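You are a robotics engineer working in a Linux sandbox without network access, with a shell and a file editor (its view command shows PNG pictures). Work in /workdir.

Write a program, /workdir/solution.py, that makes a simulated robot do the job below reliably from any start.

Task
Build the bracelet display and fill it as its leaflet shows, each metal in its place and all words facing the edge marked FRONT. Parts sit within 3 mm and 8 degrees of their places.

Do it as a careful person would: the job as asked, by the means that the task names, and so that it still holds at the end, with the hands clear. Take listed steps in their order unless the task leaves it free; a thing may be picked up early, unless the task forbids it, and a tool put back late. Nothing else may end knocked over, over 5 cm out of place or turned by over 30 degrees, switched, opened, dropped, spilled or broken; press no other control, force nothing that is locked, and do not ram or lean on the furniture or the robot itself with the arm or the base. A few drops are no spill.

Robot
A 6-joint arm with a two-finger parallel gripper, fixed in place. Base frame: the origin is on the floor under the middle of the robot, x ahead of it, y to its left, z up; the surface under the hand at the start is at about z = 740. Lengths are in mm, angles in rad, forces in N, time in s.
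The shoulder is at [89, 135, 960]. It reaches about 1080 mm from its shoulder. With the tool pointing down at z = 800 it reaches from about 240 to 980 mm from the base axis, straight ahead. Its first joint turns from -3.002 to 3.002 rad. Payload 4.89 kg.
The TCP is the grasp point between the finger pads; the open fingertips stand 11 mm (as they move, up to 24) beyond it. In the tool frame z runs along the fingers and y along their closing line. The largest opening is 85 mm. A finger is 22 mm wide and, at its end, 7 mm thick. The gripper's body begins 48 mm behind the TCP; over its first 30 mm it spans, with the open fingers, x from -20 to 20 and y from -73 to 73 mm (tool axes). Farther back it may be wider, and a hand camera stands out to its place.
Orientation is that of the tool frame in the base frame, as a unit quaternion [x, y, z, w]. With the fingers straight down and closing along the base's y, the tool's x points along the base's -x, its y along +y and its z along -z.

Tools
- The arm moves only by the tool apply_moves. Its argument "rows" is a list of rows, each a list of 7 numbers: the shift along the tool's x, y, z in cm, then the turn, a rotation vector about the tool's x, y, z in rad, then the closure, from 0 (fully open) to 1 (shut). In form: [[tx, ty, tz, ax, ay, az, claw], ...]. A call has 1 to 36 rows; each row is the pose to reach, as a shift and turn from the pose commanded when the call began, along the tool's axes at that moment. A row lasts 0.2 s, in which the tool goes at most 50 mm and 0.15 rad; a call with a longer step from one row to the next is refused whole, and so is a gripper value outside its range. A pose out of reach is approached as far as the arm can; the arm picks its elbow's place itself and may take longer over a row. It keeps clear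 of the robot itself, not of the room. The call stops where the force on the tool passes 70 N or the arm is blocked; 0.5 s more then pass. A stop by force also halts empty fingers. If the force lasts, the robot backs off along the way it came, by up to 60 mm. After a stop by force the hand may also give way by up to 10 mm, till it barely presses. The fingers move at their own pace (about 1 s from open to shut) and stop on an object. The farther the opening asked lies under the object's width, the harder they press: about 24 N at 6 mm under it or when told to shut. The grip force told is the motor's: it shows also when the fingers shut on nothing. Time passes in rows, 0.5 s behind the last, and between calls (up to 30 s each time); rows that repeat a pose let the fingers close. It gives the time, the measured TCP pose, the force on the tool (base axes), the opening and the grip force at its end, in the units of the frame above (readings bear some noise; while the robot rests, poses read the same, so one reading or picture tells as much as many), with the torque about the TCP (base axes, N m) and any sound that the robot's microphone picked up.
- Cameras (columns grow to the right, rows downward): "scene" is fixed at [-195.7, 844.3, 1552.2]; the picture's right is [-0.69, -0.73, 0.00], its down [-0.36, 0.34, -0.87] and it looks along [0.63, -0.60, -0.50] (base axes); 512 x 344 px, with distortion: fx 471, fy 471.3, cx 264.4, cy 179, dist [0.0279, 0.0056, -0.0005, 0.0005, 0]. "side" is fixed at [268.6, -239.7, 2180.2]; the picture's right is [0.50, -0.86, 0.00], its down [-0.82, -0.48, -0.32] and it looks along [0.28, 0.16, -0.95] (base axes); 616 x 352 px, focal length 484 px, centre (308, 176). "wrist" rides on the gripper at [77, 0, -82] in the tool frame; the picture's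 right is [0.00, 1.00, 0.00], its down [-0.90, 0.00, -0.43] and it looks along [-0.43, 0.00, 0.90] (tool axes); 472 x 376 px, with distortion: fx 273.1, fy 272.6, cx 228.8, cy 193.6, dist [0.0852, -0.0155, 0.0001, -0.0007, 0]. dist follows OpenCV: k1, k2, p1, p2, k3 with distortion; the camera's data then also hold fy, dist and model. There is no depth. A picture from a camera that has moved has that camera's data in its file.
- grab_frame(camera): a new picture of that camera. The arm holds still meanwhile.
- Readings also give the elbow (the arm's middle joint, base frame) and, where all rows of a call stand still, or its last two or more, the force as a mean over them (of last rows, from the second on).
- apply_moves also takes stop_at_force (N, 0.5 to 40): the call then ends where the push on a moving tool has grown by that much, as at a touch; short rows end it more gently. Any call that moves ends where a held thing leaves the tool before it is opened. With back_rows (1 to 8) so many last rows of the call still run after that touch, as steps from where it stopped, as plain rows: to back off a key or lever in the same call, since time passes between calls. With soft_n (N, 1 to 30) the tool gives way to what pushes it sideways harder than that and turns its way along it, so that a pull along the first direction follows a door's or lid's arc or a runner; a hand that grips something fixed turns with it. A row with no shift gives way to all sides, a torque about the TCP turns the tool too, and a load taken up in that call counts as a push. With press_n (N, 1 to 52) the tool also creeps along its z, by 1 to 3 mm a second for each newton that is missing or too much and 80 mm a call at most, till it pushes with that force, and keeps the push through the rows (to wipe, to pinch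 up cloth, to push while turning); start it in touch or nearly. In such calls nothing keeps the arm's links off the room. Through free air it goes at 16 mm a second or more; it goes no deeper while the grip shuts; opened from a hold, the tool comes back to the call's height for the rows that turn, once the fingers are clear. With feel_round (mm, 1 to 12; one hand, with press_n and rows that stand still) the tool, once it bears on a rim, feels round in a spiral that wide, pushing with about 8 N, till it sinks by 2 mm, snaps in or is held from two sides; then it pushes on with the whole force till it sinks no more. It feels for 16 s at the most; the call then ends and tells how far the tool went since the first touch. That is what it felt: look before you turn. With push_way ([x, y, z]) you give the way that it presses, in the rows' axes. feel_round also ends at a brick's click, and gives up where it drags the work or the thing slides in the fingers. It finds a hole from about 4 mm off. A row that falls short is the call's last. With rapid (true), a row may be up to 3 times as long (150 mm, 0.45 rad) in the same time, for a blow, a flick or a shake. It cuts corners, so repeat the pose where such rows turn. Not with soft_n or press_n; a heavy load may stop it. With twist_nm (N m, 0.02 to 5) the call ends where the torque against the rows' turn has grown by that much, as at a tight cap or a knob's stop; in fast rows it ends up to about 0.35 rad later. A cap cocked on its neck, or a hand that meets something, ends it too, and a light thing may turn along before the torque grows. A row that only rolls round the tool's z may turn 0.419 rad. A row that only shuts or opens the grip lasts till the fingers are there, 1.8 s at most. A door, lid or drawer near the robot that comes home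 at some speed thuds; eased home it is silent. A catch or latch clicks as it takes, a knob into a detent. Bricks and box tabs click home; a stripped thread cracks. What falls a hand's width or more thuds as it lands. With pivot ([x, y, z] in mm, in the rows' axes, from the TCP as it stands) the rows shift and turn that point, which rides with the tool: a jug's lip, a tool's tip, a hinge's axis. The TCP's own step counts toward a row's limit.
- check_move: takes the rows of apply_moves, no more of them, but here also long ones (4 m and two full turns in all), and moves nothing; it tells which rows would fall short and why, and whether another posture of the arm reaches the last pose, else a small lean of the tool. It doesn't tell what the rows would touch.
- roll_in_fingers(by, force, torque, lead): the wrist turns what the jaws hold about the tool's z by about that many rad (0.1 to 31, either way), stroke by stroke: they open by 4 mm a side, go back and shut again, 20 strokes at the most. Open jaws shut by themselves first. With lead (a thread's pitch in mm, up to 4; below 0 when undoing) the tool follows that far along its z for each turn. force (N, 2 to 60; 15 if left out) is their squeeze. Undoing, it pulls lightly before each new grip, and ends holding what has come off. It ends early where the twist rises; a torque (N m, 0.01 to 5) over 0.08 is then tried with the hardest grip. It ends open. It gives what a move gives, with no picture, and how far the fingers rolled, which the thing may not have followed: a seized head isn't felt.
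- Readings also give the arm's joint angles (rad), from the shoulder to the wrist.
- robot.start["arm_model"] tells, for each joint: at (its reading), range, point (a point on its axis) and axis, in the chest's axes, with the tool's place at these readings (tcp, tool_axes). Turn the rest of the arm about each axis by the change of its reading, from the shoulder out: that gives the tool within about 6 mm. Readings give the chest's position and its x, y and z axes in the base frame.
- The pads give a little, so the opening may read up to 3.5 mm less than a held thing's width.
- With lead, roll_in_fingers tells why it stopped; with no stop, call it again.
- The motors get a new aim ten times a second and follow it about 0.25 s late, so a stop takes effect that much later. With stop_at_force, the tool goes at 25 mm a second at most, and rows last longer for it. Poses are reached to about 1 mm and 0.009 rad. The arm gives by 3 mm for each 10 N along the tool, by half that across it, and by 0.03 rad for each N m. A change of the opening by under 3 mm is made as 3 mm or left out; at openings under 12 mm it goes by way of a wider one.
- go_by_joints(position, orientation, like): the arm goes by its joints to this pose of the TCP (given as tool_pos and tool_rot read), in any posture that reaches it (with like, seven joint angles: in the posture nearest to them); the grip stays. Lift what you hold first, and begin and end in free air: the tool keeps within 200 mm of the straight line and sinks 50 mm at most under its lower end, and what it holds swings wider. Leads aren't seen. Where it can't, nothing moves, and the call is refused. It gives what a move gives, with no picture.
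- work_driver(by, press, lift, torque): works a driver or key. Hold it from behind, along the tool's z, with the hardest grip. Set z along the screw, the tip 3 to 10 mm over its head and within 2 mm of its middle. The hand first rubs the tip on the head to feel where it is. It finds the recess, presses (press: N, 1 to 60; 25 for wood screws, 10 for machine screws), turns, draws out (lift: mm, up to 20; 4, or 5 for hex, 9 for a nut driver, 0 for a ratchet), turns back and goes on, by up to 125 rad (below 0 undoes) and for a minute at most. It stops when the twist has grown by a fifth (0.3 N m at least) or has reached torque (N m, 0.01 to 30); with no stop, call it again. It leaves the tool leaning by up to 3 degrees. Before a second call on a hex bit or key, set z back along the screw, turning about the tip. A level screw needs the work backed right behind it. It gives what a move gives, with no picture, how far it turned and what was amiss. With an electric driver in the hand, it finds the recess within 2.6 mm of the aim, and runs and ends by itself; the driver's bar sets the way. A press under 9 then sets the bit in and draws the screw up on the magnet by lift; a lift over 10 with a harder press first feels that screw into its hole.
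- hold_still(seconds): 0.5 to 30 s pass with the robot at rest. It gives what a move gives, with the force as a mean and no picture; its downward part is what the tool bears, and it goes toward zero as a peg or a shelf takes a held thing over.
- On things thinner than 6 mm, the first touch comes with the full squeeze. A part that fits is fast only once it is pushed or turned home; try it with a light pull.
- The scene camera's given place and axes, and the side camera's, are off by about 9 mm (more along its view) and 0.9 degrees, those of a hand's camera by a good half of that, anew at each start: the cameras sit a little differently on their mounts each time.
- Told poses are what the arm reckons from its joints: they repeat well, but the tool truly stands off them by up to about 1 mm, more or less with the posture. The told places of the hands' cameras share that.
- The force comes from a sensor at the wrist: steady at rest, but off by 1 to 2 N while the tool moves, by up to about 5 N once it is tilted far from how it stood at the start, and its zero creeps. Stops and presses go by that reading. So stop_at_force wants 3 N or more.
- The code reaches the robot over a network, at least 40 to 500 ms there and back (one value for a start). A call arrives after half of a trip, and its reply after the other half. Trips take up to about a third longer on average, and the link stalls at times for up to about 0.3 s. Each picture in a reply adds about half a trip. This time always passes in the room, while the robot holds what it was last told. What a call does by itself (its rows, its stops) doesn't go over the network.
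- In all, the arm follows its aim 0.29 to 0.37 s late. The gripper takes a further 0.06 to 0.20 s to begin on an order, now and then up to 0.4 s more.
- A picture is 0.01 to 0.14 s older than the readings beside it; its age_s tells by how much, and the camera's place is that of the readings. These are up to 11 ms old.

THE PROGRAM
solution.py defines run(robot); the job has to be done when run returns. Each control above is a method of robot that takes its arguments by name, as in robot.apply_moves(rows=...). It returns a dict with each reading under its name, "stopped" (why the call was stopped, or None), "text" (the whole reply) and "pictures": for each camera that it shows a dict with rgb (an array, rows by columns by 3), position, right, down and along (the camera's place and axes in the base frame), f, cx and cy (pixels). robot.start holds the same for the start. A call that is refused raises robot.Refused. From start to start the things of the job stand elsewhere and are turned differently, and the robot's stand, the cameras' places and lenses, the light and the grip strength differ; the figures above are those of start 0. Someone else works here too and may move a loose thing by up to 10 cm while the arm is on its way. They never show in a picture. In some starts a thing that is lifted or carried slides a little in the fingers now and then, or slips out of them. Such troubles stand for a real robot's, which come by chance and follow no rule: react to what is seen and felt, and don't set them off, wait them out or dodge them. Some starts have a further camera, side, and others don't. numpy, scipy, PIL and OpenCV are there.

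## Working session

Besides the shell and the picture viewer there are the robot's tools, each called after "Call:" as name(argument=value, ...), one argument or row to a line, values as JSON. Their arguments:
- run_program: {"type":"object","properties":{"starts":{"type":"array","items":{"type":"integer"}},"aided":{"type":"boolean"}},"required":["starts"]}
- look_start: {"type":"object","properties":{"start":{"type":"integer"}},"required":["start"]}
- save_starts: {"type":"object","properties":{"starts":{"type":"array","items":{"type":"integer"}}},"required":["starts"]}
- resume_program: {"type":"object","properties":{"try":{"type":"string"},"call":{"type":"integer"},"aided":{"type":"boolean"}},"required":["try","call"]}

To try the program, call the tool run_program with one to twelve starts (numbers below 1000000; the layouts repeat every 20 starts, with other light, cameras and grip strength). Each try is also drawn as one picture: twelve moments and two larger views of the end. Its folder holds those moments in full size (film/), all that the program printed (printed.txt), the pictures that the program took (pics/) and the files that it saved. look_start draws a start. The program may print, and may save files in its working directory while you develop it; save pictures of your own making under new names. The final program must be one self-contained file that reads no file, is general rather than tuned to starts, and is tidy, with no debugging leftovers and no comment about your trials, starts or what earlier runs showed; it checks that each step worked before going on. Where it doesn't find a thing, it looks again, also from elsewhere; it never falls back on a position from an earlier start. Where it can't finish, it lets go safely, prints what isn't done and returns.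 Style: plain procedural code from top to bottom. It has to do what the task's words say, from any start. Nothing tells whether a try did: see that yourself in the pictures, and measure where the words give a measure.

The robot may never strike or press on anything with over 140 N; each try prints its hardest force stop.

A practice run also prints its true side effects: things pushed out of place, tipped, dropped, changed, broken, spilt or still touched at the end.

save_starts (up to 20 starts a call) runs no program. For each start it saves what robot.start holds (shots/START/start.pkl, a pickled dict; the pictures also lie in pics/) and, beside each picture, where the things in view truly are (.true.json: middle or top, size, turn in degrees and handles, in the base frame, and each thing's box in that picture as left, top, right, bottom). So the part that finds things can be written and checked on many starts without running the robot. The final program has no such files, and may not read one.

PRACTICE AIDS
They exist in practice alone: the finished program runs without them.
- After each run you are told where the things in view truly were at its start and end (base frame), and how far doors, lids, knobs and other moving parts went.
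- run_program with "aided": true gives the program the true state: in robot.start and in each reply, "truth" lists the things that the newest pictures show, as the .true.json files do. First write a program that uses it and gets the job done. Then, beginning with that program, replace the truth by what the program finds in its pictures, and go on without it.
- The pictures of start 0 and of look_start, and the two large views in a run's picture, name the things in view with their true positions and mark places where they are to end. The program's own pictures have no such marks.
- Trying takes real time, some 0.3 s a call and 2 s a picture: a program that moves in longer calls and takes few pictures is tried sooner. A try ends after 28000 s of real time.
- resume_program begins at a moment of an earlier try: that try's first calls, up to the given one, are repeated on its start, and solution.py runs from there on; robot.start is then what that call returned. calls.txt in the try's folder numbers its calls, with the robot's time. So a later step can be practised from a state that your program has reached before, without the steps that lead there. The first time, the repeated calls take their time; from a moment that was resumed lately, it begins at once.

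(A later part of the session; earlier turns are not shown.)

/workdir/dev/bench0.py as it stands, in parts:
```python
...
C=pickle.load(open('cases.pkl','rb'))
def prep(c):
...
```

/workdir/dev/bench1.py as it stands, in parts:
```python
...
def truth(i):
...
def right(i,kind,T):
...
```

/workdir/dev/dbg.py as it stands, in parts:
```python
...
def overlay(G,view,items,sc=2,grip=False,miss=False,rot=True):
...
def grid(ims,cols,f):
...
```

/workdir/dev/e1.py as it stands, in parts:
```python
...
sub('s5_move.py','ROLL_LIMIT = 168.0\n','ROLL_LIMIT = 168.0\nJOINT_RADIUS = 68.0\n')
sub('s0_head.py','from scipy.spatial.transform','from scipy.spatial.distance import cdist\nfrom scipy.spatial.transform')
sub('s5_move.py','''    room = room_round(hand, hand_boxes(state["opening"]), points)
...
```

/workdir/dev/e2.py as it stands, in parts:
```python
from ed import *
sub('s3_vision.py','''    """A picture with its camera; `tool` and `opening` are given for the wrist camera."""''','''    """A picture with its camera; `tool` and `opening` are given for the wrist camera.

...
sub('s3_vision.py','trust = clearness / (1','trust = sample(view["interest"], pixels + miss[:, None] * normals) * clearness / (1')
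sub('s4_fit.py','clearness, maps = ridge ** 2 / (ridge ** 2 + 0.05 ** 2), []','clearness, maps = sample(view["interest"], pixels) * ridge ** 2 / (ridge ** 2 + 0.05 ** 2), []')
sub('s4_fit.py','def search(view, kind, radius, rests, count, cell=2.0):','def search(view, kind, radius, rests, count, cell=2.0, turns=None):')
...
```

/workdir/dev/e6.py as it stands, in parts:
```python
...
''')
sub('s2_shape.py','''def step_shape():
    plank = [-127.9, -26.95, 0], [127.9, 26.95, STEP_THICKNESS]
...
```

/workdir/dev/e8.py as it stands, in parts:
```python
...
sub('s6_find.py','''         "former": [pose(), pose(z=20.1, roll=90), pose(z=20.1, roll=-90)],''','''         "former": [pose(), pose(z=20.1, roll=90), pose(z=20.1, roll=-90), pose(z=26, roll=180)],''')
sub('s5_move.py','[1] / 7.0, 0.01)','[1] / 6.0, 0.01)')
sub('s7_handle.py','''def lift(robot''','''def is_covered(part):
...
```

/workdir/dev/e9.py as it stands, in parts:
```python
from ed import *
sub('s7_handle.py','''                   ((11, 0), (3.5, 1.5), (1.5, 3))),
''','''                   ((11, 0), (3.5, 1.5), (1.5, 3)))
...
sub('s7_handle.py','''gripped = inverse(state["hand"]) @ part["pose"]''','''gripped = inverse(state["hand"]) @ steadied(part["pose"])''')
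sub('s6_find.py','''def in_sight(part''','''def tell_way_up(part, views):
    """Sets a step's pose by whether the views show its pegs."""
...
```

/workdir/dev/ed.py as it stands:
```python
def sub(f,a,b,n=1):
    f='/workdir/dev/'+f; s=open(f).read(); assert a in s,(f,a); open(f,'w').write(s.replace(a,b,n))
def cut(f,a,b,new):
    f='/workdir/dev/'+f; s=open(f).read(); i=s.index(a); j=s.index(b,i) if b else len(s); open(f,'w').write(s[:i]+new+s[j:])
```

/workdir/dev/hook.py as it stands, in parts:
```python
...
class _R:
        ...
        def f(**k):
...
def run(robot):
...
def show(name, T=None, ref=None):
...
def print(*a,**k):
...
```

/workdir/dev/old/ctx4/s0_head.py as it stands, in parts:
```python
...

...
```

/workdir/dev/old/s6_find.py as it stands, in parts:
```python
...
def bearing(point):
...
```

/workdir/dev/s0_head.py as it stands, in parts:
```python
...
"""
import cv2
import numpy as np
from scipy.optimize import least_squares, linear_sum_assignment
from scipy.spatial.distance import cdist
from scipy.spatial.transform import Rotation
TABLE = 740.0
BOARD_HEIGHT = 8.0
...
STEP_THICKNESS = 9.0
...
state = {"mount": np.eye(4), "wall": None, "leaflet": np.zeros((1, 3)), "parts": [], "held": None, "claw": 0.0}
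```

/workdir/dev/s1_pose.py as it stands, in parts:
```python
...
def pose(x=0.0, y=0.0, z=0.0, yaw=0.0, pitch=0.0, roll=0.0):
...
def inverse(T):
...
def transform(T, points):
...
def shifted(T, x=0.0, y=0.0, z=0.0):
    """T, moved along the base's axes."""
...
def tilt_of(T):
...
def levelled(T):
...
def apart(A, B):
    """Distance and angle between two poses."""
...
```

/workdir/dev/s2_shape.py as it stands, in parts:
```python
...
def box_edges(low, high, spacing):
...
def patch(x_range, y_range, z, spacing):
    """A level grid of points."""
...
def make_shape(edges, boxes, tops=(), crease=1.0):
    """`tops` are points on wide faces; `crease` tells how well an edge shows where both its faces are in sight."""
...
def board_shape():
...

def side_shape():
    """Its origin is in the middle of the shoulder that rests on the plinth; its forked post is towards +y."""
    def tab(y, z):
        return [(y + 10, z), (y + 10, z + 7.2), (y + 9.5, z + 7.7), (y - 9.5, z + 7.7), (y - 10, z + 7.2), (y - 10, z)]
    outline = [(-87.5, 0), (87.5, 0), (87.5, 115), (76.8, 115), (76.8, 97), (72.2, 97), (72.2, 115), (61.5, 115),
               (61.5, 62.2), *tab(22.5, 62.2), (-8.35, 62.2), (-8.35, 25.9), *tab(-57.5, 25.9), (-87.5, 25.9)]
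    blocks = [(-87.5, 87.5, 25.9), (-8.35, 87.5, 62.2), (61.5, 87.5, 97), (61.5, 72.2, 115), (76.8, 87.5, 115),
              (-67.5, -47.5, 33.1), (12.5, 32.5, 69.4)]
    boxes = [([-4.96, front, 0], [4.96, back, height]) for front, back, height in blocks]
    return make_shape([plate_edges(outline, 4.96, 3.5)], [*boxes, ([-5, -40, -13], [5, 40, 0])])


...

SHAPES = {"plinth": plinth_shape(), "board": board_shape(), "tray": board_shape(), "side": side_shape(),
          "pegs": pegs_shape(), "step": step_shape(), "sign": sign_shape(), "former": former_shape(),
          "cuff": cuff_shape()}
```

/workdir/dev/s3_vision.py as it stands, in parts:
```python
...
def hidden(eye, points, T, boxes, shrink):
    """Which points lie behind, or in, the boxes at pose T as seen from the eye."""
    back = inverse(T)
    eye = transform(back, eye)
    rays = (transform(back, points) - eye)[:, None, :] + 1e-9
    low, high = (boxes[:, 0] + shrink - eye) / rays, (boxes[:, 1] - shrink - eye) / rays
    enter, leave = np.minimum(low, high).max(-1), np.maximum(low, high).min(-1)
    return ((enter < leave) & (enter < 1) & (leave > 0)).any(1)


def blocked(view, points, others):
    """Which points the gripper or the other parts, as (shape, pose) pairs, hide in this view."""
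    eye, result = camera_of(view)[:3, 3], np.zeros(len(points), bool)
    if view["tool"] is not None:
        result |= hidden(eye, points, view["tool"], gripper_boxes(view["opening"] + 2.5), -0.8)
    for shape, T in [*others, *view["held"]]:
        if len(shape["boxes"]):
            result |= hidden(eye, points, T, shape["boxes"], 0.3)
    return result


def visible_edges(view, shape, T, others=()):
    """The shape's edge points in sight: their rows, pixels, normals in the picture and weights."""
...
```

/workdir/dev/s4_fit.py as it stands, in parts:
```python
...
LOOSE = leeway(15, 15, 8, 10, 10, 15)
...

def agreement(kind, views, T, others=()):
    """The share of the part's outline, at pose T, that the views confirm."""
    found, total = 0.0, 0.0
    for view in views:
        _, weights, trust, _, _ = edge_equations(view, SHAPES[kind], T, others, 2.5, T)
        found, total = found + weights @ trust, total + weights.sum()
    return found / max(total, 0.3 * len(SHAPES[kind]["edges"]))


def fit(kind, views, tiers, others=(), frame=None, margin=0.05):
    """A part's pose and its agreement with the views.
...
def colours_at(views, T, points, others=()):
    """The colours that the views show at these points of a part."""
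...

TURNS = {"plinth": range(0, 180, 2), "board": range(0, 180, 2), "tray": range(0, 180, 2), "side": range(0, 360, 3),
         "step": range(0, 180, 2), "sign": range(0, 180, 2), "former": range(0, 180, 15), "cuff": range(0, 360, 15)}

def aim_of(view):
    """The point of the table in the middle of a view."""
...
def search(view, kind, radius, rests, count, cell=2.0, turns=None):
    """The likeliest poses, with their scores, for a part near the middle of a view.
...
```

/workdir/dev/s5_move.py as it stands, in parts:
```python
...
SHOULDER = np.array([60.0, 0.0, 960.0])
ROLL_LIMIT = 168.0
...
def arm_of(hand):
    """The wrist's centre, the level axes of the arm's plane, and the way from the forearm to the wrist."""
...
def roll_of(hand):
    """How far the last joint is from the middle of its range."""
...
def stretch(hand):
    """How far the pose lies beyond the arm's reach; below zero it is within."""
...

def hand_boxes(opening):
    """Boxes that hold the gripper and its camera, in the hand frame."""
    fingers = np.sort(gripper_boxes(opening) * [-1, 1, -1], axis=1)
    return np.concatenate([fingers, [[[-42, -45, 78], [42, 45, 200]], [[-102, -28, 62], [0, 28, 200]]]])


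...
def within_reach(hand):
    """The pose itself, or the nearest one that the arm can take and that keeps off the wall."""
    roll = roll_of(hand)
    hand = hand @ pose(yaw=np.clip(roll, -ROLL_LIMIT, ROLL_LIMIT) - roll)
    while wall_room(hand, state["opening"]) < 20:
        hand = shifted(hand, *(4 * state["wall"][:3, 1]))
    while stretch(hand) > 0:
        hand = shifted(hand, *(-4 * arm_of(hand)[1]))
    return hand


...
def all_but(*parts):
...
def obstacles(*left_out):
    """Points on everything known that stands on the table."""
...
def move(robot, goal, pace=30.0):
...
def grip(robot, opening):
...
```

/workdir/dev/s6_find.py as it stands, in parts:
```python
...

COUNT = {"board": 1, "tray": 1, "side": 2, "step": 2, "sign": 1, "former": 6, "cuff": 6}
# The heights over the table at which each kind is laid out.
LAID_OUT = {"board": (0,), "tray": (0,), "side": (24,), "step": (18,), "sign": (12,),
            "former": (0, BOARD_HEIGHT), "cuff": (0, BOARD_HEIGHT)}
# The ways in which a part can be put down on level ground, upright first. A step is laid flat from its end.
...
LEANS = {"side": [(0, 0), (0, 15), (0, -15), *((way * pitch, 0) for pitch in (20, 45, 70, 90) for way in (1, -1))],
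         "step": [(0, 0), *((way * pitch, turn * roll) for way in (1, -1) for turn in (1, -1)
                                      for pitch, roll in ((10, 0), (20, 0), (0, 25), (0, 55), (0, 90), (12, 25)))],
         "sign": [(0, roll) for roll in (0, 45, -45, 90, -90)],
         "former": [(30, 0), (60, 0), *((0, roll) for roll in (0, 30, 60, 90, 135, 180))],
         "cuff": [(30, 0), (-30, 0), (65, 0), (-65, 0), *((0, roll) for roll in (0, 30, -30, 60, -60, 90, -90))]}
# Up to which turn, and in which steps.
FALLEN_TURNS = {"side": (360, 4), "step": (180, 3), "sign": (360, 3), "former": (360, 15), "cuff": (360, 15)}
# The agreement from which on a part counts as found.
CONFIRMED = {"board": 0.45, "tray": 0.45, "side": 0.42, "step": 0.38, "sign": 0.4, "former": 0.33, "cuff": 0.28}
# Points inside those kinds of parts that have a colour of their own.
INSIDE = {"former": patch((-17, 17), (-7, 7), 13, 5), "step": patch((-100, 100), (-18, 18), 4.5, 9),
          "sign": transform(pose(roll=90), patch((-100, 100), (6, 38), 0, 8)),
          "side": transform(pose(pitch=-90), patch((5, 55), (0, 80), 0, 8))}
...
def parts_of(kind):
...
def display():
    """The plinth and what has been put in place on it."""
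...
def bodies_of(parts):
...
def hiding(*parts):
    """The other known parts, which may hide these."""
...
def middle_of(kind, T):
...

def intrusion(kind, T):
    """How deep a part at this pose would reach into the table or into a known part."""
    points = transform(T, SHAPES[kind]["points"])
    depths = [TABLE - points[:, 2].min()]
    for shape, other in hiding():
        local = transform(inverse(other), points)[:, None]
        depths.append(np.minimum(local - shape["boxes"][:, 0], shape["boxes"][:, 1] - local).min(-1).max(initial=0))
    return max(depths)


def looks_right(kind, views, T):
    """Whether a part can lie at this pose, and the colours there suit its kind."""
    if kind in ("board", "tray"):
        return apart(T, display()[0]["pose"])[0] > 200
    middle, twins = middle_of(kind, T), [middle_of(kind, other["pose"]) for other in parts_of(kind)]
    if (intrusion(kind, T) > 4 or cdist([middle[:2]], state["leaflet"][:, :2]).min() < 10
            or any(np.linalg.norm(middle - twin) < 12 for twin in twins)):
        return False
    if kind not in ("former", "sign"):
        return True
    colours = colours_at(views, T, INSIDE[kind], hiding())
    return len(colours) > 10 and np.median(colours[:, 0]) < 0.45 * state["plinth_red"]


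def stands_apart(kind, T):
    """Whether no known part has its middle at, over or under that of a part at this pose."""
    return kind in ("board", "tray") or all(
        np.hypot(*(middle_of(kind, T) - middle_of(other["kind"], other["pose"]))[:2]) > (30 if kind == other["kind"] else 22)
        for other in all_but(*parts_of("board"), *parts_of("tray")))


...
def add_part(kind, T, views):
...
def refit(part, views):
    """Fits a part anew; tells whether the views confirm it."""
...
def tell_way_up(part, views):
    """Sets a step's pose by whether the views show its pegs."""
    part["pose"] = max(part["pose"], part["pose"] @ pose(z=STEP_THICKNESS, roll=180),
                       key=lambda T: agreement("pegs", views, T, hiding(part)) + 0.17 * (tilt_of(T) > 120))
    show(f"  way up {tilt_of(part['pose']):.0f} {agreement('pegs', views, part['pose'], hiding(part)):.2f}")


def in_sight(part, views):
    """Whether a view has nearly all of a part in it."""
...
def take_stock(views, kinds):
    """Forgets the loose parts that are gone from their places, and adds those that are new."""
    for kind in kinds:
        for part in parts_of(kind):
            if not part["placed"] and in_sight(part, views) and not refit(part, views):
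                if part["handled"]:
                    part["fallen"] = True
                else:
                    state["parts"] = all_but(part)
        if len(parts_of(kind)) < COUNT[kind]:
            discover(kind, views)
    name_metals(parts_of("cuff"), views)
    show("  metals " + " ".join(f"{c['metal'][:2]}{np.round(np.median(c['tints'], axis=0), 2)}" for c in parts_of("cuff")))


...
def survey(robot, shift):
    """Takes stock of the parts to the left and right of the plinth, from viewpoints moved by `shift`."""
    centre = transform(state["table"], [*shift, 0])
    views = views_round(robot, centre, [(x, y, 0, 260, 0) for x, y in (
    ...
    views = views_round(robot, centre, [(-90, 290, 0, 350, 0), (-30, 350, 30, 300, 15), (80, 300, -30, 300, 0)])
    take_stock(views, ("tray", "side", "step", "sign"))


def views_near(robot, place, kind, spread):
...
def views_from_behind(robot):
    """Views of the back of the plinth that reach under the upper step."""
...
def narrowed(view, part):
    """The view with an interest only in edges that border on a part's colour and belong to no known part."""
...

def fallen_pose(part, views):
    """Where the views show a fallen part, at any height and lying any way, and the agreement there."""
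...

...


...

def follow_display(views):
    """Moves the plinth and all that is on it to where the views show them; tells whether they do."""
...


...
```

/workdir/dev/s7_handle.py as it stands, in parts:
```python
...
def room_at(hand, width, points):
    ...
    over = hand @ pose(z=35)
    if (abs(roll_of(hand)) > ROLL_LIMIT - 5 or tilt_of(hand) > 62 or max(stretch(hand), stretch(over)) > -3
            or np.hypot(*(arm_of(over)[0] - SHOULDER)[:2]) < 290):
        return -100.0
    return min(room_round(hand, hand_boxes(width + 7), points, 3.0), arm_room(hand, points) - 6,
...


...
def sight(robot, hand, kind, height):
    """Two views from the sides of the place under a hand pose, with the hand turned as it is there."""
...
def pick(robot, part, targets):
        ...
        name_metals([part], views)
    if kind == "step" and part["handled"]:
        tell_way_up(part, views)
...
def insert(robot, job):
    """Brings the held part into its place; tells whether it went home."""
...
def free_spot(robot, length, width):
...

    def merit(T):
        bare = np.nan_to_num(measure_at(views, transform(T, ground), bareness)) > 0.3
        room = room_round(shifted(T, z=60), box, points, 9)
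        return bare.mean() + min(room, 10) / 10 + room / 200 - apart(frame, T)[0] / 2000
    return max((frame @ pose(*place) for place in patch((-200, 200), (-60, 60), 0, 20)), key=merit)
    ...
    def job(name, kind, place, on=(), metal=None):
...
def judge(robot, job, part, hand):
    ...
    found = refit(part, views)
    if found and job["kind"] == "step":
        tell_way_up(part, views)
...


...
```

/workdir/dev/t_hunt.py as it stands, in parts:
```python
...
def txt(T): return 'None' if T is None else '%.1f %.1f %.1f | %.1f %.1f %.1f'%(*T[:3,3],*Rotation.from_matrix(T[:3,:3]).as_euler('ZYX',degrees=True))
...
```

```bash
cd /workdir/dev; mkdir -p old/ctx6 && cp s?_*.py hook.py old/ctx6/; cat > e10.py <<'E'
from ed import *
sub('s2_shape.py','''def side_shape():''','''def tray_shape():
    """A board with two rails for the steps, two holders for the sign and a block for the sides."""
    blocks = [([-60, 69, 8], [60, 140, 24])]
    for way in (1, -1):
        blocks += [([86 * way - 4, -135, 8], [86 * way + 4, -4, 18]), ([70 * way - 8, 20, 8], [70 * way + 8, 50, 25])]
    board, tops = board_shape(), [patch(*np.transpose([low, high])[:2], high[2], 8) for low, high in blocks]
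    return make_shape([board["edges"], *(box_edges(*block, 6.0) for block in blocks)], [], [board["points"], *tops])


def side_shape():''')
sub('s2_shape.py','"tray": board_shape()','"tray": tray_shape()')
sub('s4_fit.py','''TURNS = {"plinth": range(0, 180, 2), "board": range(0, 180, 2), "tray": range(0, 180, 2), "side": range(0, 360, 3),
         "step": range(0, 180, 2), "sign": range(0, 180, 2), "former": range(0, 180, 15), "cuff": range(0, 360, 15)}''',
'''TURNS = {"plinth": range(0, 180, 2), "board": range(0, 180, 2), "side": range(0, 360, 3), "step": range(0, 180, 2),
         "sign": range(0, 180, 2), "former": range(0, 180, 15), "cuff": range(0, 360, 15)}''')
sub('s5_move.py','''def hand_boxes(opening):''','''def cramp(hand):
    """How far the pose lies too near the robot's base; below zero it is far enough."""
    return 295 - np.hypot(*(arm_of(hand)[0] - SHOULDER)[:2])


def hand_boxes(opening):''')
sub('s5_move.py','''    roll = roll_of(hand)
    hand = hand @ pose(yaw''','''    hand = shifted(hand, *transform(pose(yaw=bearing(arm_of(hand)[0] - SHOULDER)), [max(cramp(hand), 0), 0, 0]))
    roll = roll_of(hand)
    hand = hand @ pose(yaw''')
sub('s7_handle.py','''    if (abs(roll_of(hand)) > ROLL_LIMIT - 5 or tilt_of(hand) > 62 or max(stretch(hand), stretch(over)) > -3
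            or np.hypot(*(arm_of(over)[0] - SHOULDER)[:2]) < 290):
''','''    if (abs(roll_of(hand)) > ROLL_LIMIT - 5 or tilt_of(hand) > 62
            or max(stretch(hand), stretch(over), cramp(hand), cramp(over)) > -3):
''')
sub('s6_find.py','COUNT = {"board": 1, "tray": 1, ','COUNT = {"board": 1, ')
sub('s6_find.py','''LAID_OUT = {"board": (0,), "tray": (0,), "side": (24,), "step": (18,), "sign": (12,),
            "former": (0, BOARD_HEIGHT), "cuff": (0, BOARD_HEIGHT)}''','''LAID_OUT = {"board": (0,), "side": (24,), "step": (18,), "sign": (12,), "former": (0, 8), "cuff": (0, 8)}''')
sub('s6_find.py','"board": 0.45, "tray": 0.45, ','"board": 0.45, ')
sub('s6_find.py','''    if kind in ("board", "tray"):
        return apart''','''    if kind == "board":
        return apart''')
sub('s6_find.py','return kind in ("board", "tray") or all(','return kind == "board" or all(')
sub('s6_find.py','''    take_stock(views, ("tray", "side", "step", "sign"))
''','''    take_stock(views, ("side", "step", "sign"))
    if parts_of("sign") and not parts_of("tray"):
        add_part("tray", levelled(parts_of("sign")[0]["home"]) @ pose(0, -35, -12), views)
''')
sub('s6_find.py','''    part["pose"] = max(part["pose"], part["pose"] @ pose(z=STEP_THICKNESS, roll=180),
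                       key=lambda T: agreement("pegs", views, T, hiding(part)) + 0.17 * (tilt_of(T) > 120))
''','''    def merit(T):
        return agreement("pegs", views, T, [(SHAPES["step"], T), *hiding(part)]) + 0.2 * (tilt_of(T) > 120)
    part["pose"] = max(part["pose"], part["pose"] @ pose(z=STEP_THICKNESS, roll=180), key=merit)
''')
sub('s6_find.py','''def looks_right(''','''def is_steady(kind, T, play):
    """Whether a part at this pose has its weight over the places where it touches the table and the known parts."""
    points = transform(T, SHAPES[kind]["points"])
    gaps = np.minimum(points[:, 2] - TABLE, cKDTree(obstacles()).query(points)[0] - 3)
    touching = np.float32(points[gaps < play, :2])
    middle = tuple(map(float, points.mean(0)[:2]))
    return len(touching) > 0 and cv2.pointPolygonTest(cv2.convexHull(touching), middle, True) > -3 * play


def looks_right(''')
sub('s0_head.py','from scipy.spatial.distance','from scipy.spatial import cKDTree\nfrom scipy.spatial.distance')
cut('s6_find.py','def fallen_pose(','def follow_display(','''def fallen_guesses(part, views):
    """Poses at which the views suggest a fallen part, at any height and lying any way."""
    kind, start = part["kind"], part["last_held"]
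    top = np.clip(start[2, 3] - TABLE + 15, 20, 45 if kind == "side" else 125)
    leans = [pose(pitch=pitch, roll=roll) @ pose(*-middle_of(kind, pose())) for pitch, roll in sorted(set(LEANS[kind]))]
    rests = [shifted(T, z=height - transform(T, SHAPES[kind]["points"])[:, 2].min())
             for T in leans for height in np.arange(2, top, 18)]
    found = [pair for view in views for pair in search(view, kind, 240, rests, 3, 3.0, range(0, *FALLEN_TURNS[kind]))]
    guesses = [shifted(start, z=-drop) for drop in np.arange(0, top, 8)]
    for _, T in sorted(found, key=lambda pair: -pair[0]):
        if (len(guesses) < 100 and not any(np.all(np.array(apart(T, other)) < 8) for other in guesses)
                and is_steady(kind, T, 10)):
            guesses.append(T)
    return guesses


def fallen_pose(part, views, guesses=()):
    """The likeliest pose of a fallen part in these views, and its merit."""
    kind, narrow, rated = part["kind"], [narrowed(view, part) for view in views], [(None, 0.0)]

    def rate(guess):
        T, score = fit(kind, narrow, [([guess], LOOSE)], hiding())
        if score > 0.15 and looks_right(kind, views, T):
            doubt = np.hypot(*(T - part["last_held"])[:2, 3]) / 3000 + 0.25 * (not is_steady(kind, T, 4))
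            rated.append((T, (score + agreement(kind, views, T, hiding())) / 2 - doubt))
            rated.sort(key=lambda pair: -pair[1])
    for guess in [*guesses, *fallen_guesses(part, narrow)]:
        rate(guess)
    for about, T in [(pose(*middle_of(kind, T)), T) for T, merit in rated[:3] if merit > 0]:
        for lean in (6, 15):
            for turn in range(0, 360, 45):
                rate(about @ pose(yaw=turn, pitch=lean) @ pose(yaw=-turn) @ inverse(about) @ T)
    return rated[0]


def hunt(robot, part):
    """Looks for a part that has fallen, and at what it may have hit: near by, behind the display, and farther off.

    Each find is checked in new views from round it.
    """
    kind, place, state["parts"] = part["kind"], part["last_held"][:3, 3] - [0, 0, 25], all_but(part)
    move(robot, within_reach(shifted(state["hand"], z=80)))
    grip(robot, 85)
    best = CONFIRMED[kind] - 0.1
    for spread in (60, None, 120, 190):
        views = views_near(robot, place, kind, spread) if spread else views_from_behind(robot)
        follow_display(views)
        for other in all_but(*display()):
            if other["kind"] in INSIDE or other["kind"] == "cuff":
                if in_sight(other, views):
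                    refit(other, views)
        T, merit = fallen_pose(part, views)
        show(f"hunt wide {merit:.2f}", T)
        if merit > 0.15:
            views += views_near(robot, middle_of(kind, T), kind, 50)
            T, merit = fallen_pose(part, views[-4:], [T]) 
        if merit > best:
            best = merit
            part.update(pose=T, fallen=False, failed=[])
            if kind == "step":
                tell_way_up(part, views)
        show(f"hunt {merit:.2f}", T)
        if best > CONFIRMED[kind] + 0.1:
            break
    if not part["fallen"]:
        state["parts"].append(part)


''')
E
python3 e10.py; cat > bench2.py <<'E'
# new fallen_pose on the first round of each case
from bench0 import *
import bench1
def one(i):
    cv2.setNumThreads(1)
    c=C[i]; part,V=prep(c); V=V[:4]; kind=part['kind']
    sg=[p for p in [*state['parts'],part] if p['kind']=='sign']
    for t in parts_of('tray'): t['pose']=levelled(sg[0]['home'])@pose(0,-35,-12)
    follow_display(V); t=time.time(); T,s=fallen_pose(part,V)
    if T is not None and kind=='step': part['pose']=T; tell_way_up(part,V); T=part['pose']
    print(i,kind,'%.2f'%s,T is not None and ('OK' if bench1.right(i,kind,T) else 'WRONG '+str(middle_of(kind,T).round())),T is not None and round(tilt_of(T)),bench1.truth(i) and bench1.truth(i)[1],'%.0fs'%(time.time()-t),flush=True)
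if __name__=='__main__':
    with Pool(2) as p: p.map(one,[int(a) for a in sys.argv[1:]] or [i for i in range(len(C)) if i!=5],1)
E
export OMP_NUM_THREADS=1 OPENBLAS_NUM_THREADS=1; timeout 570 python3 bench2.py 1 4 9 10 11 12 13 14 16 17 19 23 28 29 36 43 45 47 48
```

```text
1 side 0.00 False False 0 43s
4 side 0.58 OK 96 95 51s
9 step 0.51 OK 3 6 65s
10 step 0.39 OK 172 172 71s
12 cuff 0.66 OK 1 0 15s
13 cuff 0.70 OK 0 0 17s
11 step 0.35 OK 173 172 72s
16 cuff 0.74 OK 1 0 15s
14 side 0.40 OK 0 0 53s
17 cuff 0.64 OK 1 0 16s
19 cuff 0.71 OK 0 0 15s
23 former 0.68 OK 147 148 24s
28 former 0.61 OK 178 180 21s
29 former 0.64 OK 2 0 21s
36 former 0.26 WRONG [440. 427. 836.] 139 0 19s
43 step 0.47 OK 162 162 54s
47 cuff 0.31 WRONG [551. 428. 787.] 58 None 23s
45 step 0.34 OK 4 5 75s
48 step 0.46 OK 21 22 43s
```

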